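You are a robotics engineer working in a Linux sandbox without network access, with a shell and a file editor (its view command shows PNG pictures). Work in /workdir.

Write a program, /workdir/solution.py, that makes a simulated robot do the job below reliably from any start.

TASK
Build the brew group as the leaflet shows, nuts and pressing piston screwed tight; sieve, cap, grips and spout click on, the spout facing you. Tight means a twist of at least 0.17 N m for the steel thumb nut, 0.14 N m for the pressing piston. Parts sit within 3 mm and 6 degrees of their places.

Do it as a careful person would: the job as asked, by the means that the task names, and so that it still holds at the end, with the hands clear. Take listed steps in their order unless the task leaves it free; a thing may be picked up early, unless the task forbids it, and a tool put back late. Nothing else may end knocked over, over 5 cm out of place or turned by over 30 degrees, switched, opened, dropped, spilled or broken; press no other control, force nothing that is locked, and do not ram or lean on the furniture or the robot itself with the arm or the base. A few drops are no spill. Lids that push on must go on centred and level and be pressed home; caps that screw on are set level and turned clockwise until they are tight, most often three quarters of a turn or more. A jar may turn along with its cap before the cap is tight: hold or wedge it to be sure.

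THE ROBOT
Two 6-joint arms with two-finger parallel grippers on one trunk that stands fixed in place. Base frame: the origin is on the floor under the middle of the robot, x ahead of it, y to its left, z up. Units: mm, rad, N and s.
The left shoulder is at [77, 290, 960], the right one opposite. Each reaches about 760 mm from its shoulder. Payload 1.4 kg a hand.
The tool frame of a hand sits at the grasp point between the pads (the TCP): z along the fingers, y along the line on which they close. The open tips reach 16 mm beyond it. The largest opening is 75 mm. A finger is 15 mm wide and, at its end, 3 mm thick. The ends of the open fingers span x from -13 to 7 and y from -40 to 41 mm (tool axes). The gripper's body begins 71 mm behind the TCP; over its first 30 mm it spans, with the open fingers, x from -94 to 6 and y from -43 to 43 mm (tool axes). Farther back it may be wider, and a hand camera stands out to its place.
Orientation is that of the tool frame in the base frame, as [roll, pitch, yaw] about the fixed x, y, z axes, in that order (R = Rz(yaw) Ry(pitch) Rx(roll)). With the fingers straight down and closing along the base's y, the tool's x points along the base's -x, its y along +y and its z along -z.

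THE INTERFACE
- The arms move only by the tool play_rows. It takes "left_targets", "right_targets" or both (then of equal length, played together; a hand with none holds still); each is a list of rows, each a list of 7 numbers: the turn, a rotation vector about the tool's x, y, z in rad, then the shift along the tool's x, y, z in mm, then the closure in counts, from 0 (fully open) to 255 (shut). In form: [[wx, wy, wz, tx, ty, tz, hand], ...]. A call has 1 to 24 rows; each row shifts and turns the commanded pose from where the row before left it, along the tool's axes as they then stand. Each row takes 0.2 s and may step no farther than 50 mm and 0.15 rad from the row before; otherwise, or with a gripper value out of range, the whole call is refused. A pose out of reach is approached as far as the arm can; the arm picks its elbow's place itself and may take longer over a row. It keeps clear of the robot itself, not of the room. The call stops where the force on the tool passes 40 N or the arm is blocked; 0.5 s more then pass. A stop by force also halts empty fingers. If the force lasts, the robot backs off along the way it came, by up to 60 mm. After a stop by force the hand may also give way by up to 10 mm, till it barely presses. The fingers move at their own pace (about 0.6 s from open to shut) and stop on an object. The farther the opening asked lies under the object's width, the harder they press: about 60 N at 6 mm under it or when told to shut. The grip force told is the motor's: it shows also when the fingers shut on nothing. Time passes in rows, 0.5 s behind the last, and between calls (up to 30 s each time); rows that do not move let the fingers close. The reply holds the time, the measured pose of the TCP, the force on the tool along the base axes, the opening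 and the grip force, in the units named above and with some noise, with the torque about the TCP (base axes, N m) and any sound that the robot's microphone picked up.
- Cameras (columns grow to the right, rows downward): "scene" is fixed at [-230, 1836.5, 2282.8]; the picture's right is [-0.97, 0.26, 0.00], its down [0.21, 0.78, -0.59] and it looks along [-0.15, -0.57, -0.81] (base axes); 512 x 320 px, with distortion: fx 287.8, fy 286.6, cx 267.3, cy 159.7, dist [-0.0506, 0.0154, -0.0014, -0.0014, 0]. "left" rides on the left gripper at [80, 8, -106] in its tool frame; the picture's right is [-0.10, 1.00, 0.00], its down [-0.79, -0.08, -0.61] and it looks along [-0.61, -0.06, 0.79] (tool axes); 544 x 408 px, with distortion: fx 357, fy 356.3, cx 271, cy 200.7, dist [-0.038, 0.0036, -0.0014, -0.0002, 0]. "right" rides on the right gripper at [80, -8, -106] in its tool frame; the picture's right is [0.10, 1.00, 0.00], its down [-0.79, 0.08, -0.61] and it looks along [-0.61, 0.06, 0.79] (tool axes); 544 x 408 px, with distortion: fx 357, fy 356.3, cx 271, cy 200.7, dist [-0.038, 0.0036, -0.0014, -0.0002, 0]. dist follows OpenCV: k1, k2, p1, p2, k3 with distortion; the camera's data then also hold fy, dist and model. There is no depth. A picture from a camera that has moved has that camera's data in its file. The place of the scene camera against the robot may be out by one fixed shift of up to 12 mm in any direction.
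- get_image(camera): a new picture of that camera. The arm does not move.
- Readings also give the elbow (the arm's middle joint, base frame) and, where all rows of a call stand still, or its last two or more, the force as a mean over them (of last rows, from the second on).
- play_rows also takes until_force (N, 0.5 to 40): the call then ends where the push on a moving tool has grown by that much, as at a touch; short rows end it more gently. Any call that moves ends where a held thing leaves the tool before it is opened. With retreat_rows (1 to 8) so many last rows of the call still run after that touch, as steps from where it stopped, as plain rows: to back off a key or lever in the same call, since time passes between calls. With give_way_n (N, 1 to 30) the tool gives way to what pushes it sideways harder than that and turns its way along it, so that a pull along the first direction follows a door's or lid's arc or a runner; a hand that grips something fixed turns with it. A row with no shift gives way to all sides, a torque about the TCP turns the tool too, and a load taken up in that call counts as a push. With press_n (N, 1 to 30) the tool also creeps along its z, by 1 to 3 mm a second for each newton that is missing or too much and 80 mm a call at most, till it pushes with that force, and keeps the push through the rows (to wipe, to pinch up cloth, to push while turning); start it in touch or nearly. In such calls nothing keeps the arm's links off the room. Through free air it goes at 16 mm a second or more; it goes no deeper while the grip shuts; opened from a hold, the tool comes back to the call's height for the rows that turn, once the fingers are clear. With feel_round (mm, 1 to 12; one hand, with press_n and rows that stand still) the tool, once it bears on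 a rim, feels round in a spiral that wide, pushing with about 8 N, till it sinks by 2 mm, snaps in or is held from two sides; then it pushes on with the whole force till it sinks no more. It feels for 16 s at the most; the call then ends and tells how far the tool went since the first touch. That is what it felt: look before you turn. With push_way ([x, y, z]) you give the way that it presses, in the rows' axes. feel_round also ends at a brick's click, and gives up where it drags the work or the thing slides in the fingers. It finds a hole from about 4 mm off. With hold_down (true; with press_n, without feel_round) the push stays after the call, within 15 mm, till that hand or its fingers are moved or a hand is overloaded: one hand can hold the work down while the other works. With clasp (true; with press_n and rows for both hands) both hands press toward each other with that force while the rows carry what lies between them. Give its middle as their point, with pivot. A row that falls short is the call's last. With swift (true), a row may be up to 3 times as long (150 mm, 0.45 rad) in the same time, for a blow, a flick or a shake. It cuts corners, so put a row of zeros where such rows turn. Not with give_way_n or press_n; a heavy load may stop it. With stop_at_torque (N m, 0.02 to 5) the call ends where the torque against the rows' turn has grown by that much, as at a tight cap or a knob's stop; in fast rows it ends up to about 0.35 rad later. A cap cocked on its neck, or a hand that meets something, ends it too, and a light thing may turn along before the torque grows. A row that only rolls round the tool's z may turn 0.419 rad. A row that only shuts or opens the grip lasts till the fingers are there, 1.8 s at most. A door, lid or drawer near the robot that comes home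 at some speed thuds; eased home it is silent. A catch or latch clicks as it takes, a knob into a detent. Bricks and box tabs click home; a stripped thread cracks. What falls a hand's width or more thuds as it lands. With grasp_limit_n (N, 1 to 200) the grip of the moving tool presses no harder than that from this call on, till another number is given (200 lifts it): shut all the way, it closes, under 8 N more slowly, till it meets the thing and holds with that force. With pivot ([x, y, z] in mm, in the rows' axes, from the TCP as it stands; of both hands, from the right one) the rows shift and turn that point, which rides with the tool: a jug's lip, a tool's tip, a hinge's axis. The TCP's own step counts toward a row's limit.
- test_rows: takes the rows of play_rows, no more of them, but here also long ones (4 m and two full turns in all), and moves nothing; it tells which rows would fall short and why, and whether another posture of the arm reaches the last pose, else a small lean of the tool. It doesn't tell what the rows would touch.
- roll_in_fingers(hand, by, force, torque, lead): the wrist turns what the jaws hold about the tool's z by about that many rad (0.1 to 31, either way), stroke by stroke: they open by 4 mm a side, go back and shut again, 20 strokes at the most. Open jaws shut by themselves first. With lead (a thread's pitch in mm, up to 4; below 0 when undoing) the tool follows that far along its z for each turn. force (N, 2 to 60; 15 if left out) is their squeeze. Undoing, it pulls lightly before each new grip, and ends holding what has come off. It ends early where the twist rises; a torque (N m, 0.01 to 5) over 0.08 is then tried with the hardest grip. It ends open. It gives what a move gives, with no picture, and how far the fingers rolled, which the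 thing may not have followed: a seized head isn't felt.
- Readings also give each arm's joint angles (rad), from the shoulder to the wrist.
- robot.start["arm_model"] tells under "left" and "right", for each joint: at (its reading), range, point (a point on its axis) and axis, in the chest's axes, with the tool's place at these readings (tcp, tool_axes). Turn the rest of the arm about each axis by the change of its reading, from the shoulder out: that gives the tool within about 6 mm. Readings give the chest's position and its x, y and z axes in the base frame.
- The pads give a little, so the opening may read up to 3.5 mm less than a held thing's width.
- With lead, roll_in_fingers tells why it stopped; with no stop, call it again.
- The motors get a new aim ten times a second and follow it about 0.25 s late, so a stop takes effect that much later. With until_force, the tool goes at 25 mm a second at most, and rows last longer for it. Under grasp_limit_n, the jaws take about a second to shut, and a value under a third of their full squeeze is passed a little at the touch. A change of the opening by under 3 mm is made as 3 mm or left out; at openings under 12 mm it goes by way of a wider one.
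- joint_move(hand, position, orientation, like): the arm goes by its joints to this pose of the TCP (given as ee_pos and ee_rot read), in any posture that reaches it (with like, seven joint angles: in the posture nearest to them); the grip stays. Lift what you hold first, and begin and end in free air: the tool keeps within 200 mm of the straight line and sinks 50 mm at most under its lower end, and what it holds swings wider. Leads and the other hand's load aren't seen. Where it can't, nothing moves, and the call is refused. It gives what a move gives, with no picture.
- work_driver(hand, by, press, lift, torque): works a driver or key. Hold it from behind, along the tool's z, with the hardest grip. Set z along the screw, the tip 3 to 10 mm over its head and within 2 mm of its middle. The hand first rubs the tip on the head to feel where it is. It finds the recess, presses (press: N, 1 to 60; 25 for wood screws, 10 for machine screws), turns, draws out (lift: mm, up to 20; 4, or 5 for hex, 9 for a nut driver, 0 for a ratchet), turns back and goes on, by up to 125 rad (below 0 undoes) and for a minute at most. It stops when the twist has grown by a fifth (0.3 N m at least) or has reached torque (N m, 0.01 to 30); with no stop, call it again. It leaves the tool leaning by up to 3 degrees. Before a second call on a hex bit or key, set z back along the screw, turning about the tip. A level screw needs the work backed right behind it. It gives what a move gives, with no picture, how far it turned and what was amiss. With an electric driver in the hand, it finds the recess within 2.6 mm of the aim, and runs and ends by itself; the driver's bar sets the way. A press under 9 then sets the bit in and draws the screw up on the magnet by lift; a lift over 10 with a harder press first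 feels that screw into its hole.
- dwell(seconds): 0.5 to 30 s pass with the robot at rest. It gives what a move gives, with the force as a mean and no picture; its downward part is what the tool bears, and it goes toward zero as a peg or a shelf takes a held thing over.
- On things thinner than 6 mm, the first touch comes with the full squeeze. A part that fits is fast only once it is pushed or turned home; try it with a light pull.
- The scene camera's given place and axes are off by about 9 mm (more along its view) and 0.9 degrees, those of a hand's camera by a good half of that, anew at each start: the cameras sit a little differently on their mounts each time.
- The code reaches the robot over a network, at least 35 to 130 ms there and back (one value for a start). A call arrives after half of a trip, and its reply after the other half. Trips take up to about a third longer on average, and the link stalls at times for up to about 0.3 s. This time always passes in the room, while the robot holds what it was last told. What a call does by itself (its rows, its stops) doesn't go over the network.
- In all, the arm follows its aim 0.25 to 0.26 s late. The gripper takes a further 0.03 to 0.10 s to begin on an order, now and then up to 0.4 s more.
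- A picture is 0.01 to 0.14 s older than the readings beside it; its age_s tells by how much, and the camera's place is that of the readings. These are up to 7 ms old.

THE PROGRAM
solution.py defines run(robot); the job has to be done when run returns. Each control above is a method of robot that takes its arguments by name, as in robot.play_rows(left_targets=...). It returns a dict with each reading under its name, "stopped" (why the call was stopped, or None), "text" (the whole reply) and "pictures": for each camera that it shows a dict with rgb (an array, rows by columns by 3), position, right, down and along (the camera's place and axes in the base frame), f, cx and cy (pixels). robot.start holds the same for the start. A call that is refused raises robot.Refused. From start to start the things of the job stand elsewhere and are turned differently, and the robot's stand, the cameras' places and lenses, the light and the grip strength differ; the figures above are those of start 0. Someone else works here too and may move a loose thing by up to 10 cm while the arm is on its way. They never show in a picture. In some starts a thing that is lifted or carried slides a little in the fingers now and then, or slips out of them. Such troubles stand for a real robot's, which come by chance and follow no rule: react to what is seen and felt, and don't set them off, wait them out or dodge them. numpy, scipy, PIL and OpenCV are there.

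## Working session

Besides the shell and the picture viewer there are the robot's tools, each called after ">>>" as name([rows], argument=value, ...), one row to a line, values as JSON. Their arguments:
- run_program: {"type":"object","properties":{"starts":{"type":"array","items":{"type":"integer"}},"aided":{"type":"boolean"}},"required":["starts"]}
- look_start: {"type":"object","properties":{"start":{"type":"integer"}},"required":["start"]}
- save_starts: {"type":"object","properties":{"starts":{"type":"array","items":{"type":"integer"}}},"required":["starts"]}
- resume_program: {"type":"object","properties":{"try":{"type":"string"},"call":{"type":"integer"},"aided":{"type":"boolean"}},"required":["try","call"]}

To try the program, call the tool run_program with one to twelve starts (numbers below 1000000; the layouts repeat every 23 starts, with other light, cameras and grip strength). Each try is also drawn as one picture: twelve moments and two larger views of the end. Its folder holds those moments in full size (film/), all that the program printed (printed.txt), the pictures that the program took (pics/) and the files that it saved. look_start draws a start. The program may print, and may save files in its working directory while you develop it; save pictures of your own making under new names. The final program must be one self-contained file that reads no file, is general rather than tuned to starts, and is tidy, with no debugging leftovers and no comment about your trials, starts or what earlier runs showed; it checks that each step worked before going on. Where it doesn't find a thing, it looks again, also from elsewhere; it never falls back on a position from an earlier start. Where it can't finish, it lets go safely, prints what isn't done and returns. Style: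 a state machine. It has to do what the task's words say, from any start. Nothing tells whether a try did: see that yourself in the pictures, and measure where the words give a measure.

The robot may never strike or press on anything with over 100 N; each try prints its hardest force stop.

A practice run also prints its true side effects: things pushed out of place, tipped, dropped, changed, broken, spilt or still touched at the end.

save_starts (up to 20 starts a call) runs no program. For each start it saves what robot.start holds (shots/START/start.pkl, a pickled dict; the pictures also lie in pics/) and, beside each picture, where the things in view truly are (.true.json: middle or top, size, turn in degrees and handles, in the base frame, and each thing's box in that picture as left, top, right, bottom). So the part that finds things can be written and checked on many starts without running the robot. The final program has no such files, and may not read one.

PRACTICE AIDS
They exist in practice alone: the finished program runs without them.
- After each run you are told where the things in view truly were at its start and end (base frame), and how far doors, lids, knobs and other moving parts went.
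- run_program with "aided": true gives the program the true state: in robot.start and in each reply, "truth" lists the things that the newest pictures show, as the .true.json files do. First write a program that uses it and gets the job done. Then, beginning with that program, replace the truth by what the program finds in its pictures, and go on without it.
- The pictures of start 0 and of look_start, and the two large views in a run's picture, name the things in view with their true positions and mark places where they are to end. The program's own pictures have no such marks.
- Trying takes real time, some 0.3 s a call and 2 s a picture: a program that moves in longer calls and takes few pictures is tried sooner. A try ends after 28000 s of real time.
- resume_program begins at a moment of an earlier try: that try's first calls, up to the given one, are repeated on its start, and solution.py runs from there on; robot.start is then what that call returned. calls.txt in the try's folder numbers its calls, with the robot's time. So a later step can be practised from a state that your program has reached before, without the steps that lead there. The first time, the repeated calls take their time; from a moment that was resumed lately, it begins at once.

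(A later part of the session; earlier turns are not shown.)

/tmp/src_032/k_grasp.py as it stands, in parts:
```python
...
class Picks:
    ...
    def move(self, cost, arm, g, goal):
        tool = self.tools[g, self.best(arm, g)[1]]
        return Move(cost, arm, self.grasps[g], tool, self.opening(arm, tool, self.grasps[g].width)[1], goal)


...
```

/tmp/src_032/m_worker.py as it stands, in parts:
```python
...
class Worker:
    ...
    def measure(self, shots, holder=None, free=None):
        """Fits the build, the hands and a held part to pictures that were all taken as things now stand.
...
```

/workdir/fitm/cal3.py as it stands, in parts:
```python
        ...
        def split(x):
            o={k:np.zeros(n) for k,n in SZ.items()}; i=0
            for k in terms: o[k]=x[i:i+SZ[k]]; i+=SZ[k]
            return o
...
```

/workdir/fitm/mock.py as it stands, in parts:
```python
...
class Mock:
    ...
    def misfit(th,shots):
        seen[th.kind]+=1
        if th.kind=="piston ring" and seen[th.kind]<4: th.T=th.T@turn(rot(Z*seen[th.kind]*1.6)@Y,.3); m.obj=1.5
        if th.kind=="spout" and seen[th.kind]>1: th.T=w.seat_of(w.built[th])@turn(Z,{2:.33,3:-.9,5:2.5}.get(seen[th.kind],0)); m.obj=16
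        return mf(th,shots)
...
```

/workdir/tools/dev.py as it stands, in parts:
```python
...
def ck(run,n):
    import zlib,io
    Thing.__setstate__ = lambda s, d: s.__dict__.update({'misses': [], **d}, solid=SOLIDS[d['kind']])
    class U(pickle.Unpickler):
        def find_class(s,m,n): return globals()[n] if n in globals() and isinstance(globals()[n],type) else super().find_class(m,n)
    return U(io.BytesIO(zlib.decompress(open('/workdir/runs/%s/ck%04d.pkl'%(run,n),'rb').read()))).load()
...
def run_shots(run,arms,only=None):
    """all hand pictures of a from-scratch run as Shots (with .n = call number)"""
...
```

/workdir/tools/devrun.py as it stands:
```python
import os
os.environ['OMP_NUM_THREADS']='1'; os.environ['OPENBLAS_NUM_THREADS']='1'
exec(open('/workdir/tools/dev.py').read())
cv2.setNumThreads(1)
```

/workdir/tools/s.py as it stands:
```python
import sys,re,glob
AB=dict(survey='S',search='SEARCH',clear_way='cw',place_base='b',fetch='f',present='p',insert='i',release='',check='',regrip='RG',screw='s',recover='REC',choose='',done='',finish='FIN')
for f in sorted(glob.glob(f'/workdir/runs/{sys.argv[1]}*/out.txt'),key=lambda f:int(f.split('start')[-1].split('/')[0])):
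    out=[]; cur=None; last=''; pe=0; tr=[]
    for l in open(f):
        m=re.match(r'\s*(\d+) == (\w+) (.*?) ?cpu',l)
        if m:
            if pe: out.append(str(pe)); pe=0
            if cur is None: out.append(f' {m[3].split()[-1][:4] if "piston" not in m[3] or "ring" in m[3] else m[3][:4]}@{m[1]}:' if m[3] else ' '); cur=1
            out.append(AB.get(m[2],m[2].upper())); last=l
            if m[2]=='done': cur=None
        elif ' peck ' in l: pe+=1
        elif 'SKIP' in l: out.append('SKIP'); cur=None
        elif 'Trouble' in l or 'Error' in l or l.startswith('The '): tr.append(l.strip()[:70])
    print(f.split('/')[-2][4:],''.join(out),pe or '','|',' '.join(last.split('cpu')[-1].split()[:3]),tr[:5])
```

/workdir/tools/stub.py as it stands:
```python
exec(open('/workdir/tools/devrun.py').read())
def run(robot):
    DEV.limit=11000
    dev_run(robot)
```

```bash
cd /workdir; sed -n 1,95p src/j_space.py; cat fitm/mock.py
```

```text
# ---------------------------------------------------------------- free space, paths and viewpoints

TRUNK = (box((-140, 152), (-450, 450), (0, 958)), box((-60, 45), (-45, 45), (0, 2000)))
AMPLE = 20.0
HAND_ROOM = 10.0  # how far the gripper's body stays over the bench as it lets a part go
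HAND_CORNERS = np.r_[PALM.extremes[::4], CAMERA_ARM.pieces[1].corners, [(-94, y, -54) for y in (-45, 45)]]


def hand_pose(p, heading, pitch=0.0, lean=0.0):
    """Fingers down and their backs toward the heading, then pitched toward the heading."""
    return pose(p) @ turn(Z, heading) @ turn(X, lean) @ turn(Y, np.pi - pitch)


def parking(arm):
    return arm.joints_for(hand_pose((290, 440 * SIDE[arm.hand], 990), 0.2 * SIDE[arm.hand]))


def between(some, others):
    """The gap between two sets of balls, each given by centres and radii."""
    return (np.linalg.norm(some[0][:, None] - others[0], axis=2) - some[1][:, None] - others[1]).min()


class Space:
    """What one arm has to keep clear of."""

    def __init__(self, arm, bench, but=None, others=()):
        self.arm, self.bench = arm, bench
        self.balls, self.berths = [other.balls(other.q) for other in others], [other.berth(other.q) for other in others]
        self.graze, self.give = 2, 0  # how far the fingertips may reach into the floor, and the hand into things: the arm yields
        self.margin = 4  # how much larger than it is the gripper's body counts
        clouds = [thing.cloud for thing in bench.things if thing is not but and thing is not arm.held]
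        self.points = np.concatenate([bench.holders, *clouds])
        self.tree = cKDTree(self.points)

    def gap(self, solid, T, points):
        """How far a solid is from the points, up to what is ample."""
        local = apply(inv(T), points)
        local = local[(abs(local - solid.middle) < solid.half + AMPLE).all(1)]
        return solid.distance(local).min() + self.give if len(local) else AMPLE

    def finger_gap(self, tool, width, points):
        return min(self.gap(solid, tool @ T, points) for solid, T in self.arm.shapes(width)[:2])

    def sunk(self, tool, width):
        """How far the fingers would reach into the floor."""
        return max(0, *[-self.height(apply(tool @ T, solid.extremes)) for solid, T in self.arm.shapes(width)[:2]])

    def height(self, points):
        """How far the lowest of the points is above the table, the boards and the foreign things."""
        floor = on_plan(self.bench.clutter, points)
        if points[:, 2].min() < BOARD_TOP + 2 * AMPLE:
            floor = np.maximum(floor, self.bench.ground(points, 2))
        return (points[:, 2] - floor).min()

    def clearance(self, q, width=None):
        """The room round the arm, its hand and what it holds."""
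        arm, T = self.arm, self.arm.true_pose(q)
        centres, radii = arm.balls(q)
        gaps = [AMPLE, (self.tree.query(centres[5:12], distance_upper_bound=100)[0] - radii[5:12]).min() + 3 - 2 * self.margin,
                self.height(centres[5:12] - radii[5:12, None] * (Z - 0.7 * X))]
        gaps += [(piece.distance(centres[7:]) - radii[7:]).min() - 5 for piece in TRUNK]
        gaps += [between((centres, radii), balls) - 25 for balls in self.balls] + [between(arm.berth(q), berth) for berth in self.berths]
        if min(gaps) < 0:
            return min(gaps)
        low, high = (centres - radii[:, None])[12:].min(0) - AMPLE, (centres + radii[:, None])[12:].max(0) + AMPLE
        points = self.points[self.points[:, 2] > low[2]]
        points = points[((points > low) & (points < high)).all(1)]
        for k, (solid, place) in enumerate(arm.shapes(width)):
            margin, graze = (0, self.graze) if k < 2 else (self.margin, -4)
            gaps += [self.gap(solid, T @ place, points) - margin, self.height(apply(T @ place, solid.extremes)) + graze]
        if arm.held:
            cloud = apply(T @ arm.in_hand, arm.held.solid.cloud[::3])
            gaps += [self.tree.query(cloud, distance_upper_bound=AMPLE)[0].min() - 2, self.height(cloud)]
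            gaps += [between(balls, (cloud[::5], 0)) for balls in self.balls]
        return min(gaps)

    def passable(self, a, b, ends, margin):
        """Whether a straight joint path is free. Near the ends of the whole way it may be as tight as they are."""
        path = np.array(stepped(self.arm.hand, [a, b], 12, 0.08))
        for q in path[np.argsort(np.arange(len(path)) * 0.618 % 1)]:
            here = self.arm.true_pose(q)[:3, 3]
            if self.clearance(q) < min(margin, *[gap - 1.5 + 0.12 * np.linalg.norm(here - end) for end, gap in ends]):
                return False
        return True

    def over(self, q):
        """Postures above a posture, some of them drawn back toward the shoulder."""
        T = self.arm.true_pose(q)
        back = unit((SHOULDERS[self.arm.hand] - T[:3, 3]) * [1, 1, 0])
        moves = [up * Z + inward * back for up, inward in ((35, 0), (80, 0), (40, 60), (140, 0), (110, 70), (190, 60), (190, 150))]
        moves += [-60 * T[:3, 2], (0, 90 * SIDE[self.arm.hand], 12), (60, 170 * SIDE[self.arm.hand], 90)]
        postures = self.arm.rough_joints(np.array([pose(move) @ T for move in moves]))
        postures[:, 3] = postures[:, 3].clip(-1.48, 1.48)
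        return [*postures[self.arm.leeway(postures) > 0.03], q - [0, 0.3, 0, 0, 0, 0]]

exec(open('/workdir/tools/devrun.py').read())
class Mock:
    class Refused(Exception): pass
    def __init__(s,w): s.w=w; s.q={a.hand:a.q.copy() for a in w.arms}; s.T={a.hand:forward(a.hand,a.aim) for a in w.arms}; s.width={a.hand:a.width for a in w.arms}; s.t=0; s.obj=10
    def reading(s):
        r=dict(text='',stopped=None,time=s.t)
        for h,q in s.q.items(): sd=SIDE[h]; r.update({h+'_joint angles':[-sd*q[0],q[1],0,q[2],q[3],sd*q[4]+np.pi/2,sd*q[5]],h+'_ee_pos':forward(h,q)[:3,3],h+'_gripper_width':s.width[h],h+'_contact_force':0,h+'_ft_torque':[0,0,0]})
        return r
    def play_rows(s,swift=False,grasp_limit_n=None,stop_at_torque=None,**kw):
        (k,rows),=kw.items(); h=k.split('_')[0]; a=s.w.body.arms[h]; assert len(rows)<=24
        for r in rows:
            assert np.linalg.norm(r[:3])<=.15*(3 if swift else 1) and np.linalg.norm(r[3:6])<=50*(3 if swift else 1)
            s.T[h]=nudge(s.T[h],np.r_[r[3:6],r[:3]]); aim=inverse(h,s.T[h])+RANDOM.normal(0,.0015,6); d,f=a.resistance(aim); e=aim+d-s.q[h]
            s.q[h]=np.where(abs(e)>1.15*f,aim+d-np.sign(e)*f,s.q[h]); s.t+=.2; s.width[h]=75*(1-r[6]/255) if r[6]<255 else s.obj-1.5
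        return s.reading()
    def joint_move(s,hand,position,orientation): s.T[hand]=pose(position,Rotation.from_euler('xyz',orientation).as_matrix()); return s.reading()
def mocked(run,n):
    job=ck(run,n); w=job.worker; m=Mock(w); w.body.robot=Counted(m); DEV.t0=time.time(); DEV.limit=1e9
    for a in w.arms: a.__dict__.setdefault('bias',np.zeros(6))
    w.bench.holders=np.concatenate([apply(b.T,HOLDERS[b.kind].cloud) for b in w.bench.boards])
    w.bench.near_edge=284
    w.body.snapped=False; job.direct=False; job.visits,job.faults,job.seat,job.steps=collections.Counter(),[],None,list(STEPS)
    class S:
        def __init__(s,arm): s.arm=arm; s.camera=arm.tool@arm.mount; DEV.calls+=1; DEV.pics+=1
    w.body.look=S; w.measure=lambda shots,holder=None,free=None:({t:.6 for t in [w.base,*w.built]+([holder.held] if holder else [])},{a:np.eye(4) for a in w.arms})
    def last(arm,th): return .6,np.zeros(3)
    w.last_look=last; co=w.close_on
    def close(th,mv,tool): m.obj=mv.grasp.width; return co(th,mv,tool)
    w.close_on=close
    def insp(th):
        s=w.view_of(th,160+1.2*th.solid.radius,w.arms); w.view_of(th,160+1.2*th.solid.radius,w.arms,[s]); return True
    w.inspect=insp; w.search=lambda steps:None
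    def lab(): m.obj=8; w.view_of(w.base,270,[a for a in w.arms if not a.held])
    w.look_at_base=lab; sc=w.screw; pd=w.put_down
    def put(mv):
        th=mv.arm.held; pd(mv); up=mv.goal[2,:3]
        c=[u for r in rests(th.kind) for u in alike(th.kind,r)[:,2,:3]] if th.kind in NOT_ROUND else [(r@S_)[2,:3]*f for r in rests(th.kind) for S_ in symmetries(th.kind,360) for f in ([[1,1,1],[1,-1,-1]] if th.kind in EITHER_WAY_UP else [1])]
        u=max(c,key=lambda u:u@up); mid=apply(mv.goal,th.solid.middle); th.T=pose(mid,swing(mv.goal[:3,:3]@u,Z))@pose(-mid)@mv.goal; th.T=shift(z=(w.bench.ground(th.cloud)-th.cloud[:,2]).max())@th.T
    w.put_down=put
    def screw(th,st): sc(th,st); th.T=w.seat_of(st); return True
    w.screw=screw; DEV.peek=False; w.drag_force=0.1; db=w.drag_base
    def drag(g): w.drag_force=.3; db(g); w.move_build(g)
    w.drag_base=drag
    def push(*a): w.body.snapped=True; DEV.calls+=1
    mf=w.misfit; seen=collections.Counter()
    def misfit(th,shots):
        seen[th.kind]+=1
        if th.kind=="piston ring" and seen[th.kind]<4: th.T=th.T@turn(rot(Z*seen[th.kind]*1.6)@Y,.3); m.obj=1.5
        if th.kind=="spout" and seen[th.kind]>1: th.T=w.seat_of(w.built[th])@turn(Z,{2:.33,3:-.9,5:2.5}.get(seen[th.kind],0)); m.obj=16
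        return mf(th,shots)
    w.misfit=misfit
    w.body.push=push; mr=w.make_room
    def room(arm,tool):
        n=DEV.calls; mr(arm,tool)
        if DEV.calls>n: trace('ROOM',job.state,job.steps[0].kind)
    w.make_room=room; aa=w.aim_at
    def aim(th,d,arms,cams,el,points=None):
        a=aa(th,d,arms,cams,el,points); c=(a.tool@a.mount)[:3,3]-th.middle
        if job.state=='present': trace('VIEW',th.kind,round(np.linalg.norm(c)),round(angle_between(c,cams[0][:3,3]-th.middle)/DEG))
        return a
    w.aim_at=aim
    return job
trace_motion=lambda *a:None; true_in=lambda *a:''
def trace_state(job): trace('==',job.state,job.steps[0].kind if job.steps else '',f'cpu {time.process_time():.0f} pics {DEV.pics} t {DEV.time:.0f}')
if __name__=='__main__': mocked(sys.argv[1],int(sorted(glob.glob(f'/workdir/runs/{sys.argv[1]}/ck*'))[1][-8:-4])).run()
```

```bash
cd /workdir; (python3 fitm/mock.py 030_start23 2>&1 | tail -2 &) ; cat > /tmp/a.py <<'E'
exec(open('/workdir/tools/devrun.py').read())
import re
trace_views=lambda *a:None; VERBOSE=0
for run in ['031_start%d'%s for s in (20,21,22,35,65,69)]+['032_start105']:
    G=[int(l.split()[0]) for l in open(f'/workdir/runs/{run}/calls.txt') if 'get_image' in l]; out=[]; prev=''
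    for l in open(f'runs/{run}/out.txt'):
        if m:=re.match(r'\s*(\d+) == (\w+) spring ?cpu',l):
            n=int(m[1])
            if prev in('present','check') and m[2]!='recover':
                j=ck(run,n); w=j.worker; shots=run_shots(run,w.arms,only=[g for g in G if g<=n][-2:])
                if prev=='present': out.append('H%.2f'%w.measure(shots,j.move.arm)[0][j.thing])
                elif j.thing in w.built: s,t=w.misfit(j.thing,shots); out.append('C%d:%.2f/%.1f'%(n,s,t[2]))
            prev=m[2]
    print(run,*out)
E
python3 /tmp/a.py; sleep 20
```

```text
031_start20 H0.62 H0.61
031_start21 H0.62 H0.59
031_start22 H0.58 H0.66
031_start35 H0.61 H0.60
031_start65 H0.59 H0.64
031_start69 H0.62 H0.67
032_start105 H0.63 C618:0.17/6.7 C630:0.18/6.9 C645:0.17/7.9 C658:0.15/8.7 C675:0.18/7.7 C692:0.16/8.0 C709:0.20/10.9
 680 == finish  cpu 71 pics 127 t 974
The brew group is built.
```

```bash
cd /workdir; cp tools/stub.py solution.py; sed -i 's/DEV.limit=11000/DEV.limit=7000/' solution.py; cat solution.py; cp -r src /tmp/src_033; df -h /workdir | tail -1; free -m | head -2; pgrep -fa python | head
```

```text
exec(open('/workdir/tools/devrun.py').read())
def run(robot):
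    DEV.limit=7000
    dev_run(robot)
/dev/vda        252G   20G   62G  24% /
               total        used        free      shared  buff/cache   available
Mem:            3984         382        3178          13         683        3602
```

>>> run_program(starts=[24,25,27,55,33,59,38,62,40,41])

```text
start 24: the program ran to its end; ended at 2075 s after 909 calls; force stops 0; side effects: none; picture: runs/033_start24/film.png
truly, at the start (base frame, mm): brew group base middle [570.0, 60.0, 810.0], turned -83.0 degrees; ejector piston middle [414.0, 240.0, 770.0], turned 176.0 degrees; locking pin middle [346.0, 317.0, 755.0], turned 102.0 degrees; piston ring middle [369.0, 368.0, 758.0], turned -91.0 degrees; brew cylinder middle [488.0, 246.0, 770.0], turned 91.0 degrees; long spring middle [459.0, 362.0, 777.0], turned -91.0 degrees; side frame middle [564.0, 356.0, 801.0], turned -91.0 degrees; long spring middle [460.0, 422.0, 777.0], turned -91.0 degrees; side frame middle [563.0, 266.0, 801.0], turned -91.0 degrees; head plate middle [626.0, -251.0, 759.0], turned -103.0 degrees; valve plunger middle [516.0, -364.0, 763.0], turned 3.0 degrees; coffee sieve middle [370.0, 438.0, 758.0], turned -91.0 degrees; steel thumb nut middle [535.0, -172.0, 755.0], turned -14.0 degrees; steel thumb nut middle [557.0, -112.0, 755.0], turned -163.0 degrees; pressing piston middle [509.0, -309.0, 778.0], turned -23.0 degrees; valve cap middle [401.0, -51.0, 752.0], turned 144.0 degrees
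truly, at the end (base frame, mm): brew group base middle [374.0, 31.0, 810.0], turned -87.0 degrees; locking pin middle [360.0, 25.0, 768.0], turned 10.0 degrees; brew cylinder middle [374.0, 31.0, 804.0], turned 93.0 degrees; long spring middle [375.0, -8.0, 831.0], turned -139.0 degrees; side frame middle [371.0, 87.0, 809.0], turned -87.0 degrees; long spring middle [372.0, 71.0, 831.0], turned -153.0 degrees; side frame middle [376.0, -25.0, 809.0], turned -87.0 degrees; head plate middle [373.0, 31.0, 869.0], turned -87.0 degrees; coffee sieve middle [374.0, 31.0, 800.0], turned 128.0 degrees; steel thumb nut middle [375.0, -9.0, 875.0], turned 31.0 degrees; steel thumb nut middle [372.0, 71.0, 875.0], turned -137.0 degrees; pressing piston middle [373.0, 31.0, 875.0], turned 64.0 degrees; valve cap middle [373.0, 31.0, 917.0], turned -178.0 degrees; coffee spout middle [361.0, 31.0, 929.0], turned -87.0 degrees; release grip middle [369.0, 98.0, 875.0], turned -87.0 degrees; release grip middle [377.0, -36.0, 875.0], turned -87.0 degrees

start 25: the program ran to its end; ended at 2530 s after 1056 calls; force stops 0; side effects: none; picture: runs/033_start25/film.png
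truly, at the start (base frame, mm): brew group base middle [544.0, 133.0, 810.0], turned -7.0 degrees; ejector piston middle [560.0, 503.0, 770.0], turned -165.0 degrees; locking pin middle [369.0, 316.0, 755.0], turned -50.0 degrees; piston ring middle [385.0, 390.0, 758.0], turned -85.0 degrees; brew cylinder middle [486.0, 277.0, 770.0], turned 84.0 degrees; long spring middle [475.0, 392.0, 777.0], turned -85.0 degrees; side frame middle [580.0, 395.0, 801.0], turned -85.0 degrees; long spring middle [470.0, 452.0, 777.0], turned -85.0 degrees; side frame middle [587.0, 306.0, 801.0], turned -85.0 degrees; head plate middle [587.0, -111.0, 763.0], turned -72.0 degrees; coffee sieve middle [379.0, 460.0, 758.0], turned -85.0 degrees; steel thumb nut middle [483.0, -115.0, 755.0], turned 86.0 degrees; steel thumb nut middle [494.0, -173.0, 755.0], turned 72.0 degrees; pressing piston middle [491.0, -224.0, 778.0], turned -96.0 degrees; valve cap middle [359.0, -128.0, 760.0], turned -119.0 degrees; coffee spout middle [353.0, -276.0, 757.0], turned 66.0 degrees
truly, at the end (base frame, mm): brew group base middle [373.0, 80.0, 810.0], turned -88.0 degrees; brew cylinder middle [372.0, 80.0, 804.0], turned -88.0 degrees; long spring middle [374.0, 41.0, 831.0], turned -140.0 degrees; side frame middle [371.0, 135.0, 809.0], turned -88.0 degrees; long spring middle [371.0, 120.0, 831.0], turned -153.0 degrees; side frame middle [375.0, 23.0, 809.0], turned -88.0 degrees; head plate middle [372.0, 79.0, 869.0], turned -88.0 degrees; coffee sieve middle [373.0, 80.0, 800.0], turned 137.0 degrees; steel thumb nut middle [371.0, 120.0, 875.0], turned 111.0 degrees; steel thumb nut middle [374.0, 40.0, 875.0], turned 78.0 degrees; pressing piston middle [372.0, 79.0,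 875.0], turned -1.0 degrees; valve cap middle [372.0, 79.0, 917.0], turned -96.0 degrees; coffee spout middle [360.0, 78.0, 929.0], turned -86.0 degrees; release grip middle [375.0, 12.0, 875.0], turned -88.0 degrees; release grip middle [370.0, 146.0, 875.0], turned -88.0 degrees; brew group parts board middle [492.0, 368.0, 755.0], turned -86.0 degrees

start 27: the program ran to its end; ended at 2322 s after 1041 calls; force stops 0; side effects: none; picture: runs/033_start27/film.png
truly, at the start (base frame, mm): brew group base middle [500.0, 126.0, 810.0], turned 166.0 degrees; ejector piston middle [336.0, 258.0, 770.0], turned 15.0 degrees; locking pin middle [381.0, 345.0, 755.0], turned -92.0 degrees; piston ring middle [373.0, 410.0, 758.0], turned -92.0 degrees; brew cylinder middle [484.0, 310.0, 770.0], turned -78.0 degrees; long spring middle [463.0, 402.0, 777.0], turned -92.0 degrees; side frame middle [567.0, 394.0, 801.0], turned -92.0 degrees; long spring middle [464.0, 462.0, 777.0], turned -92.0 degrees; head plate middle [583.0, -81.0, 761.0], turned 178.0 degrees; valve plunger middle [406.0, -239.0, 763.0], turned 42.0 degrees; coffee sieve middle [375.0, 480.0, 758.0], turned -92.0 degrees; steel thumb nut middle [481.0, -109.0, 755.0], turned -90.0 degrees; steel thumb nut middle [494.0, -170.0, 755.0], turned 0.0 degrees; pressing piston middle [571.0, -270.0, 778.0], turned -109.0 degrees; valve cap middle [432.0, -184.0, 760.0], turned 27.0 degrees; coffee spout middle [500.0, -296.0, 757.0], turned -87.0 degrees
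truly, at the end (base frame, mm): brew group base middle [371.0, 74.0, 810.0], turned -89.0 degrees; locking pin middle [358.0, 68.0, 768.0], turned -89.0 degrees; brew cylinder middle [371.0, 75.0, 804.0], turned 91.0 degrees; long spring middle [371.0, 35.0, 831.0], turned -155.0 degrees; side frame middle [371.0, 130.0, 809.0], turned -89.0 degrees; side frame middle [371.0, 18.0, 809.0], turned -90.0 degrees; head plate middle [371.0, 75.0, 869.0], turned 91.0 degrees; coffee sieve middle [371.0, 75.0, 800.0], turned 135.0 degrees; steel thumb nut middle [371.0, 114.0, 875.0], turned -44.0 degrees; steel thumb nut middle [371.0, 34.0, 875.0], turned 36.0 degrees; pressing piston middle [371.0, 75.0, 875.0], turned -19.0 degrees; valve cap middle [371.0, 75.0, 917.0], turned 60.0 degrees; coffee spout middle [359.0, 75.0, 929.0], turned -89.0 degrees; release grip middle [373.0, 8.0, 875.0], turned 91.0 degrees; release grip middle [369.0, 142.0, 875.0], turned 91.0 degrees; brew group parts board middle [477.0, 376.0, 755.0], turned -92.0 degrees

start 55: the program ran to its end; ended at 2235 s after 942 calls; force stops 0; side effects: none; picture: runs/033_start55/film.png
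truly, at the start (base frame, mm): brew group base middle [498.0, 22.0, 810.0], turned 4.0 degrees; ejector piston middle [325.0, 537.0, 754.0], turned -45.0 degrees; locking pin middle [411.0, 406.0, 755.0], turned 61.0 degrees; piston ring middle [297.0, 297.0, 758.0], turned -85.0 degrees; brew cylinder middle [399.0, 173.0, 770.0], turned 7.0 degrees; long spring middle [387.0, 299.0, 777.0], turned -85.0 degrees; side frame middle [492.0, 303.0, 801.0], turned -85.0 degrees; long spring middle [383.0, 359.0, 777.0], turned -85.0 degrees; side frame middle [500.0, 213.0, 801.0], turned -85.0 degrees; head plate middle [561.0, -241.0, 763.0], turned -106.0 degrees; valve plunger middle [303.0, -254.0, 763.0], turned 143.0 degrees; coffee sieve middle [292.0, 367.0, 758.0], turned -85.0 degrees; steel thumb nut middle [439.0, -290.0, 755.0], turned -144.0 degrees; steel thumb nut middle [440.0, -245.0, 755.0], turned -1.0 degrees; pressing piston middle [494.0, -370.0, 778.0], turned -174.0 degrees; valve cap middle [359.0, -396.0, 760.0], turned 31.0 degrees
truly, at the end (base frame, mm): brew group base middle [372.0, -8.0, 810.0], turned -92.0 degrees; locking pin middle [359.0, -14.0, 768.0], turned -93.0 degrees; brew cylinder middle [373.0, -9.0, 804.0], turned -92.0 degrees; long spring middle [371.0, -47.0, 831.0], turned -136.0 degrees; side frame middle [374.0, 47.0, 809.0], turned -92.0 degrees; long spring middle [373.0, 32.0, 831.0], turned -142.0 degrees; side frame middle [370.0, -64.0, 809.0], turned -92.0 degrees; head plate middle [372.0, -8.0, 869.0], turned -91.0 degrees; coffee sieve middle [372.0, -8.0, 800.0], turned 115.0 degrees; steel thumb nut middle [371.0, -48.0, 875.0], turned -95.0 degrees; steel thumb nut middle [374.0, 32.0, 875.0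], turned 49.0 degrees; pressing piston middle [372.0, -8.0, 875.0], turned -69.0 degrees; valve cap middle [372.0, -8.0, 917.0], turned 2.0 degrees; coffee spout middle [360.0, -7.0, 929.0], turned -93.0 degrees; release grip middle [370.0, -75.0, 875.0], turned -92.0 degrees; release grip middle [374.0, 59.0, 875.0], turned -92.0 degrees

start 33: the program ran to its end; ended at 2258 s after 984 calls; force stops 0; side effects: none; picture: runs/033_start33/film.png
truly, at the start (base frame, mm): brew group base middle [585.0, 3.0, 810.0], turned -78.0 degrees; ejector piston middle [391.0, 218.0, 770.0], turned -112.0 degrees; locking pin middle [660.0, 146.0, 747.0], turned -77.0 degrees; piston ring middle [357.0, 298.0, 758.0], turned -83.0 degrees; brew cylinder middle [459.0, 209.0, 770.0], turned -83.0 degrees; long spring middle [447.0, 303.0, 777.0], turned -83.0 degrees; side frame middle [552.0, 311.0, 801.0], turned -83.0 degrees; long spring middle [440.0, 363.0, 777.0], turned -83.0 degrees; side frame middle [563.0, 221.0, 801.0], turned -83.0 degrees; head plate middle [601.0, -230.0, 763.0], turned 90.0 degrees; valve plunger middle [592.0, -352.0, 763.0], turned -90.0 degrees; coffee sieve middle [349.0, 367.0, 758.0], turned -83.0 degrees; steel thumb nut middle [479.0, -224.0, 755.0], turned 33.0 degrees; steel thumb nut middle [531.0, -225.0, 755.0], turned -4.0 degrees; pressing piston middle [525.0, -305.0, 778.0], turned 91.0 degrees; valve cap middle [376.0, -230.0, 760.0], turned 80.0 degrees
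truly, at the end (base frame, mm): brew group base middle [372.0, -4.0, 810.0], turned -93.0 degrees; locking pin middle [358.0, -10.0, 768.0], turned -93.0 degrees; brew cylinder middle [372.0, -5.0, 804.0], turned -92.0 degrees; side frame middle [375.0, 51.0, 809.0], turned 87.0 degrees; side frame middle [369.0, -61.0, 809.0], turned -93.0 degrees; head plate middle [371.0, -4.0, 869.0], turned 87.0 degrees; coffee sieve middle [372.0, -5.0, 800.0], turned 128.0 degrees; steel thumb nut middle [374.0, 35.0, 875.0], turned 90.0 degrees; steel thumb nut middle [370.0, -44.0, 875.0], turned 6.0 degrees; pressing piston middle [371.0, -4.0, 875.0], turned -174.0 degrees; valve cap middle [371.0, -4.0, 917.0], turned 13.0 degrees; coffee spout middle [359.0, -3.0, 929.0], turned -93.0 degrees; release grip middle [368.0, -71.0, 875.0], turned 87.0 degrees; release grip middle [375.0, 63.0, 875.0], turned 87.0 degrees; brew group parts board middle [465.0, 280.0, 755.0], turned -83.0 degrees; brew group fittings board middle [497.0, -273.0, 748.0], turned -92.0 degrees

start 59: the program ran to its end; ended at 2169 s after 942 calls; force stops 0; side effects: none; picture: runs/033_start59/film.png
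truly, at the start (base frame, mm): brew group base middle [490.0, 94.0, 810.0], turned 12.0 degrees; ejector piston middle [386.0, 241.0, 770.0], turned -89.0 degrees; piston ring middle [384.0, 366.0, 758.0], turned -89.0 degrees; brew cylinder middle [495.0, 282.0, 770.0], turned 61.0 degrees; long spring middle [475.0, 363.0, 777.0], turned -89.0 degrees; side frame middle [580.0, 360.0, 801.0], turned -89.0 degrees; side frame middle [581.0, 270.0, 801.0], turned -89.0 degrees; head plate middle [633.0, -101.0, 757.0], turned -64.0 degrees; valve plunger middle [638.0, -317.0, 763.0], turned -86.0 degrees; coffee sieve middle [383.0, 436.0, 758.0], turned -89.0 degrees; steel thumb nut middle [494.0, -138.0, 755.0], turned -107.0 degrees; steel thumb nut middle [492.0, -206.0, 755.0], turned -33.0 degrees; pressing piston middle [462.0, -302.0, 778.0], turned -35.0 degrees; valve cap middle [337.0, -90.0, 752.0], turned -55.0 degrees; coffee spout middle [334.0, -213.0, 749.0], turned -5.0 degrees; release grip middle [396.0, -304.0, 755.0], turned -93.0 degrees
truly, at the end (base frame, mm): brew group base middle [374.0, 44.0, 810.0], turned -92.0 degrees; locking pin middle [361.0, 39.0, 768.0], turned 3.0 degrees; brew cylinder middle [374.0, 45.0, 804.0], turned -92.0 degrees; side frame middle [376.0, 100.0, 809.0], turned -92.0 degrees; side frame middle [372.0, -12.0, 809.0], turned -92.0 degrees; head plate middle [374.0, 45.0, 869.0], turned -91.0 degrees; steel thumb nut middle [376.0, 84.0, 875.0], turned -34.0 degrees; steel thumb nut middle [373.0, 4.0, 875.0], turned 11.0 degrees; pressing piston middle [374.0, 45.0, 875.0], turned 54.0 degrees; valve cap middle [374.0, 45.0, 917.0], turned -153.0 degrees; coffee spout middle [362.0, 45.0, 929.0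], turned -92.0 degrees; release grip middle [376.0, 112.0, 875.0], turned -92.0 degrees; release grip middle [372.0, -22.0, 875.0], turned 88.0 degrees; brew group parts board middle [490.0, 338.0, 755.0], turned -89.0 degrees; trim ring middle [581.0, 520.0, 758.0], turned -90.0 degrees; brew group fittings board middle [514.0, -229.0, 748.0], turned -97.0 degrees

start 38: the program ran to its end; ended at 2448 s after 1074 calls; force stops 0; side effects: none; picture: runs/033_start38/film.png
truly, at the start (base frame, mm): brew group base middle [542.0, -2.0, 810.0], turned 85.0 degrees; ejector piston middle [392.0, 238.0, 770.0], turned 82.0 degrees; locking pin middle [587.0, 390.0, 755.0], turned -63.0 degrees; brew cylinder middle [527.0, 176.0, 770.0], turned 7.0 degrees; long spring middle [516.0, 303.0, 777.0], turned -88.0 degrees; side frame middle [621.0, 301.0, 801.0], turned -88.0 degrees; long spring middle [514.0, 363.0, 777.0], turned -88.0 degrees; head plate middle [635.0, -233.0, 763.0], turned -86.0 degrees; coffee sieve middle [423.0, 375.0, 758.0], turned -88.0 degrees; steel thumb nut middle [573.0, -288.0, 755.0], turned -5.0 degrees; steel thumb nut middle [529.0, -218.0, 755.0], turned -122.0 degrees; pressing piston middle [623.0, -362.0, 778.0], turned 23.0 degrees; valve cap middle [474.0, -281.0, 760.0], turned -49.0 degrees; coffee spout middle [430.0, -385.0, 757.0], turned 154.0 degrees; release grip middle [497.0, -138.0, 754.0], turned -7.0 degrees; release grip middle [432.0, -196.0, 755.0], turned 148.0 degrees
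truly, at the end (base frame, mm): brew group base middle [386.0, -3.0, 810.0], turned -91.0 degrees; locking pin middle [373.0, -9.0, 768.0], turned -91.0 degrees; brew cylinder middle [387.0, -4.0, 804.0], turned -90.0 degrees; long spring middle [385.0, -44.0, 831.0], turned -129.0 degrees; side frame middle [387.0, 53.0, 809.0], turned -91.0 degrees; long spring middle [387.0, 37.0, 831.0], turned -140.0 degrees; side frame middle [385.0, -59.0, 809.0], turned -91.0 degrees; head plate middle [386.0, -3.0, 869.0], turned -90.0 degrees; coffee sieve middle [387.0, -3.0, 800.0], turned 149.0 degrees; steel thumb nut middle [386.0, -43.0, 875.0], turned 34.0 degrees; steel thumb nut middle [387.0, 37.0, 875.0], turned -71.0 degrees; pressing piston middle [386.0, -3.0, 875.0], turned 113.0 degrees; valve cap middle [386.0, -3.0, 917.0], turned -43.0 degrees; coffee spout middle [374.0, -2.0, 929.0], turned -91.0 degrees; release grip middle [386.0, -70.0, 875.0], turned 90.0 degrees; release grip middle [386.0, 64.0, 875.0], turned -90.0 degrees

start 62: the program ran to its end; ended at 2089 s after 902 calls; force stops 0; side effects: none; picture: runs/033_start62/film.png
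truly, at the start (base frame, mm): brew group base middle [489.0, -8.0, 810.0], turned -73.0 degrees; ejector piston middle [366.0, 189.0, 770.0], turned -61.0 degrees; locking pin middle [397.0, 236.0, 755.0], turned -88.0 degrees; piston ring middle [385.0, 301.0, 758.0], turned -88.0 degrees; brew cylinder middle [478.0, 203.0, 770.0], turned -88.0 degrees; long spring middle [475.0, 298.0, 777.0], turned -88.0 degrees; side frame middle [580.0, 296.0, 801.0], turned -88.0 degrees; long spring middle [473.0, 358.0, 777.0], turned -88.0 degrees; side frame middle [583.0, 207.0, 801.0], turned -88.0 degrees; head plate middle [649.0, -150.0, 755.0], turned -97.0 degrees; valve plunger middle [394.0, -144.0, 763.0], turned 57.0 degrees; coffee sieve middle [383.0, 370.0, 758.0], turned -88.0 degrees; steel thumb nut middle [532.0, -182.0, 755.0], turned 15.0 degrees; steel thumb nut middle [486.0, -194.0, 755.0], turned -39.0 degrees; pressing piston middle [474.0, -378.0, 778.0], turned -163.0 degrees; valve cap middle [334.0, -209.0, 752.0], turned -6.0 degrees
truly, at the end (base frame, mm): brew group base middle [374.0, 0.0, 810.0], turned -90.0 degrees; locking pin middle [360.0, -7.0, 768.0], turned -90.0 degrees; brew cylinder middle [374.0, 0.0, 804.0], turned -90.0 degrees; side frame middle [374.0, 56.0, 809.0], turned -90.0 degrees; side frame middle [373.0, -57.0, 809.0], turned -90.0 degrees; head plate middle [373.0, 0.0, 869.0], turned -90.0 degrees; steel thumb nut middle [374.0, 40.0, 875.0], turned 1.0 degrees; pressing piston middle [373.0, 0.0, 875.0], turned -57.0 degrees; valve cap middle [373.0, 0.0, 917.0], turned -70.0 degrees; coffee spout middle [361.0, 0.0, 929.0], turned -90.0 degrees; release grip middle [373.0, 67.0, 875.0], turned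 90.0 degrees; release grip middle [374.0, -67.0, 875.0], turned 90.0 degrees; brew group fittings board middle [491.0, -275.0, 748.0], turned -90.0 degrees; brew group parts board middle [490.0, 273.0, 755.0], turned -88.0 degrees; panel dial rack middle [621.0, 505.0, 749.0], turned -90.0 degrees

start 40: the program ran to its end; ended at 1969 s after 865 calls; force stops 0; side effects: none; picture: runs/033_start40/film.png
truly, at the start (base frame, mm): brew group base middle [526.0, 109.0, 810.0], turned -59.0 degrees; ejector piston middle [371.0, 231.0, 762.0], turned -91.0 degrees; locking pin middle [385.0, 356.0, 755.0], turned -91.0 degrees; piston ring middle [376.0, 421.0, 758.0], turned -91.0 degrees; brew cylinder middle [465.0, 320.0, 770.0], turned -91.0 degrees; long spring middle [466.0, 415.0, 777.0], turned -91.0 degrees; side frame middle [571.0, 409.0, 801.0], turned -91.0 degrees; long spring middle [467.0, 475.0, 777.0], turned -91.0 degrees; side frame middle [570.0, 319.0, 801.0], turned -91.0 degrees; head plate middle [628.0, -228.0, 761.0], turned 77.0 degrees; valve plunger middle [391.0, -267.0, 763.0], turned 94.0 degrees; coffee sieve middle [377.0, 491.0, 758.0], turned -91.0 degrees; steel thumb nut middle [548.0, -68.0, 755.0], turned 90.0 degrees; steel thumb nut middle [553.0, -149.0, 755.0], turned 164.0 degrees; pressing piston middle [511.0, -205.0, 778.0], turned -95.0 degrees; valve cap middle [335.0, -254.0, 752.0], turned 5.0 degrees
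truly, at the end (base frame, mm): brew group base middle [368.0, 100.0, 810.0], turned -92.0 degrees; brew cylinder middle [369.0, 100.0, 804.0], turned 89.0 degrees; side frame middle [370.0, 156.0, 809.0], turned -91.0 degrees; side frame middle [366.0, 44.0, 809.0], turned -92.0 degrees; head plate middle [368.0, 101.0, 869.0], turned 89.0 degrees; steel thumb nut middle [369.0, 140.0, 875.0], turned 147.0 degrees; pressing piston middle [368.0, 101.0, 875.0], turned -16.0 degrees; valve cap middle [368.0, 101.0, 917.0], turned 55.0 degrees; coffee spout middle [356.0, 101.0, 929.0], turned -92.0 degrees; release grip middle [369.0, 168.0, 875.0], turned 88.0 degrees; release grip middle [367.0, 34.0, 875.0], turned -93.0 degrees; brew group parts board middle [481.0, 388.0, 755.0], turned -90.0 degrees; trim ring middle [581.0, 570.0, 758.0], turned -90.0 degrees; brew group fittings board middle [505.0, -169.0, 748.0], turned -95.0 degrees; panel dial rack middle [621.0, 605.0, 749.0], turned -90.0 degrees

start 41: the program ran to its end; ended at 2176 s after 939 calls; force stops 0; side effects: none; picture: runs/033_start41/film.png
truly, at the start (base frame, mm): brew group base middle [510.0, 7.0, 810.0], turned -179.0 degrees; ejector piston middle [295.0, 179.0, 762.0], turned 43.0 degrees; locking pin middle [310.0, 282.0, 755.0], turned -115.0 degrees; piston ring middle [336.0, 355.0, 758.0], turned -90.0 degrees; brew cylinder middle [426.0, 255.0, 770.0], turned -90.0 degrees; long spring middle [426.0, 350.0, 777.0], turned -90.0 degrees; side frame middle [531.0, 345.0, 801.0], turned -90.0 degrees; long spring middle [426.0, 410.0, 777.0], turned -90.0 degrees; side frame middle [531.0, 255.0, 801.0], turned -90.0 degrees; head plate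 middle [586.0, -254.0, 760.0], turned 103.0 degrees; valve plunger middle [569.0, -82.0, 755.0], turned 176.0 degrees; coffee sieve middle [336.0, 425.0, 758.0], turned -90.0 degrees; steel thumb nut middle [486.0, -149.0, 755.0], turned 77.0 degrees; steel thumb nut middle [508.0, -205.0, 755.0], turned -168.0 degrees; pressing piston middle [462.0, -311.0, 778.0], turned -18.0 degrees; valve cap middle [376.0, -180.0, 760.0], turned -36.0 degrees
truly, at the end (base frame, mm): brew group base middle [376.0, 28.0, 810.0], turned -90.0 degrees; locking pin middle [363.0, 22.0, 768.0], turned -90.0 degrees; brew cylinder middle [377.0, 28.0, 804.0], turned -90.0 degrees; long spring middle [376.0, -11.0, 831.0], turned -140.0 degrees; side frame middle [376.0, 84.0, 809.0], turned -90.0 degrees; long spring middle [375.0, 69.0, 831.0], turned -155.0 degrees; side frame middle [376.0, -28.0, 809.0], turned -91.0 degrees; head plate middle [375.0, 29.0, 869.0], turned 90.0 degrees; coffee sieve middle [376.0, 29.0, 800.0], turned 134.0 degrees; steel thumb nut middle [376.0, 68.0, 875.0], turned 121.0 degrees; steel thumb nut middle [376.0, -12.0, 875.0], turned -123.0 degrees; pressing piston middle [375.0, 29.0, 875.0], turned 72.0 degrees; valve cap middle [375.0, 29.0, 917.0], turned -8.0 degrees; coffee spout middle [363.0, 29.0, 929.0], turned -90.0 degrees; release grip middle [376.0, 96.0, 875.0], turned -90.0 degrees; release grip middle [375.0, -38.0, 875.0], turned 90.0 degrees
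```

```bash
cd /workdir; python3 tools/s.py 033 | cut -c1-420; for d in runs/033_*; do tail -1 $d/out.txt; done; ls runs/033_start24 | grep -v "^ck\|^v0" ; ls runs/033_start24/film
```

```text
start24  ejec@0:Scwcwcwbbbbfpi1 pin@153:fLAY_DOWNfpi3 ring@205:cwbbbbfpi1TAMP siev@274:fpi1 cyli@296:fpi1 spri@329:fpi1 spri@352:fpi1 fram@382:fpi1 fram@409:fpi1 plat@436:ffffpi1 nut@504:fpi1ss nut@597:fpi1ss pres@698:fpi1s plun@751:fpi1 cap@778:fpi1 spou@800:fpi1FACE grip@836:fpi1 grip@865:fpi2 FACEFIN  | 212 wall 4412 ['The brew group is built.']
start25  ejec@0:ScwcwcwbbbbfLAY_DOWNfpi1 pin@179:fpi1 ring@212:cwbbbbbbfpi1TAMP siev@308:fpi1 cyli@332:fLAY_DOWNfpi1 spri@383:fpi1 spri@403:fpi1 fram@426:fpi1 fram@452:fpi1 plat@478:fpi1 nut@506:fpi1sss nut@626:fpi1sss pres@754:fpi2s plun@821:fpi1 cap@855:fpi1 spou@883:fLAY_DOWNfpi1FACE grip@927:fpRECfpi1 grip@981:fpi5 FACEFACEFIN  | 464 wall 5668 ['Trouble: the grip sits too far askew in the fingers.', 'The brew gro
start27  ejec@0:Scwcwcwbbbbbfpi1 pin@177:fpi1 ring@210:cwbbbbbfpi1 siev@278:fpi1RGiRGi cyli@329:fpi1 spri@358:fpi1 spri@384:fpi1 fram@413:fpi2 fram@450:fpi1 plat@479:fpi1 nut@507:fpi1sss nut@609:fpi1sss pres@712:fpi1s plun@766:fpi1 cap@793:fpi1 spou@818:fpi1FACE grip@851:fpi5pRECfpi3 grip@964:fLAY_DOWNfLAY_DOWNfpi1 FACEFIN  | 221 wall 5034 ['Trouble: the grip sits too far askew in the fingers.', 'The brew group is bu
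start33  ejec@0:Scwcwbbbbfpi2 pin@154:fpi1 ring@186:cwbbbbbfpi1TAMPTAMPTAMP siev@300:fpi1 cyli@326:fpi1 spri@357:fpi1 spri@384:fpi1pi1 fram@428:fpi1 fram@452:fpi1 plat@479:fpi1 nut@505:fpi1sss nut@621:fpi1ss pres@719:fpi1s plun@771:fpi1 cap@796:fpi1 spou@823:fpi1FACE grip@854:fpi5pi3 grip@921:fpi2RGi FACEFIN  | 214 wall 5000 ['The brew group is built.']
start38  ejec@0:Scwcwbbbbbbbfpi1 pin@175:fLAY_DOWNfpi1 ring@221:cwbbbbbbbfpi1TAMP siev@329:fpRECfpi1 cyli@377:fpi1 spri@403:fpi2 spri@433:fpi1 fram@462:fpi2 fram@492:fpi5 plat@543:fpi1 nut@573:fpi2ss nut@671:fpi1ss pres@781:fpi1s plun@842:fpi1pi1pi1RECfpi1 cap@945:fpi1 spou@973:fpi1FACE grip@1003:fpi1 grip@1036:fpi1 FACEFIN  | 270 wall 5394 ['Trouble: the sieve slipped from the fingers.', 'The brew group is built.']
start40  ejec@0:Scwcwbbfpi1 pin@120:fpi1 ring@151:cwbbbbbfpi1 siev@226:fpi1 cyli@247:fpi1 spri@276:fpi2 spri@307:fpi1 fram@329:fpi4 fram@376:fpi1 plat@406:fpi2 nut@442:fpi1ss nut@536:fpi1ss pres@631:fpi1s plun@686:fpi1 cap@713:fpi1 spou@739:fpi1FACE grip@775:fpi1 grip@805:fpi1RGi FACEFIN  | 211 wall 4350 ['The brew group is built.']
start41  ejec@0:Scwcwbbbbfpi1 pin@145:fLAY_DOWNfpi5pi1 ring@212:cwbbbbbbfpi1 siev@297:fpi1RGi cyli@336:fpi1 spri@365:fpi1 spri@389:fpi1 fram@409:fpi1 fram@437:fpi1 plat@460:fpi1 nut@485:fpi2sss nut@616:fpi1ss pres@714:fpi1s plun@772:fpi1 cap@804:fpi1 spou@827:fpi1FACE grip@856:fLAY_DOWNfpi1 grip@903:fpi2 FACEFIN  | 214 wall 4825 ['The brew group is built.']
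start55  ejec@0:Scwcwcwbbbbfpi1 pin@177:fLAY_DOWNfpi1 ring@223:cwbbbbfpi1 siev@283:fpi1 cyli@311:fpi1 spri@344:fpi1 spri@363:fpi1 fram@386:fpi2 fram@417:fpi1 plat@444:fpi1 nut@476:fpi1ss nut@571:fpi1ss pres@664:fpi1s plun@715:fpi1 cap@744:fpi1 spou@773:fLAY_DOWNfpi1FACE grip@823:fpi1 grip@851:fLAY_DOWNfLAY_DOWNfpi2 FACEFIN  | 271 wall 4845 ['The brew group is built.']
start59  ejec@0:Scwcwbbbbbfpi1 pin@160:fffLAY_DOWNfpi2 ring@228:cwbbbbfRECfpi1 siev@312:fpi1 cyli@335:fpi1 spri@365:fpi1 spri@394:fpi1 fram@419:fpi1 fram@444:fpi1 plat@467:fpi2 nut@501:fpi1ss nut@599:fpi1ss pres@695:fpi1s plun@754:fLAY_DOWNfpi1 cap@799:fpi1 spou@824:fpi1FACE grip@860:fpi1 grip@891:fLAY_DOWNfpi2 FACEFIN  | 349 wall 4820 ['Trouble: the piston ring slipped from the fingers.', 'The brew group is built.']
start62  ejec@0:Scwcwbbfpi1 pin@129:fpi1 ring@165:cwbbbbbbfpi1 siev@246:fpi1RGi cyli@285:fpi1 spri@317:fpi1 spri@349:fpi1 fram@372:fpi2 fram@406:fpi1 plat@429:fpi2 nut@471:fpi2ss nut@575:fpi1ss pres@666:fpi1s plun@720:fpi1 cap@758:fpi1 spou@786:fLAY_DOWNfpi1FACE grip@839:fpi1 grip@868:fpi1 FACEFIN  | 236 wall 4900 ['The brew group is built.']
The brew group is built.
The brew group is built.
The brew group is built.
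The brew group is built.
The brew group is built.
The brew group is built.
The brew group is built.
The brew group is built.
The brew group is built.
The brew group is built.
calls.txt
film
film.png
motion.pkl
out.txt
pics
printed.txt
solution.py
00_0s.png
01_53s.png
02_125s.png
03_217s.png
04_341s.png
05_482s.png
06_749s.png
07_975s.png
08_1210s.png
09_1494s.png
10_1747s.png
11_2075s.png
```

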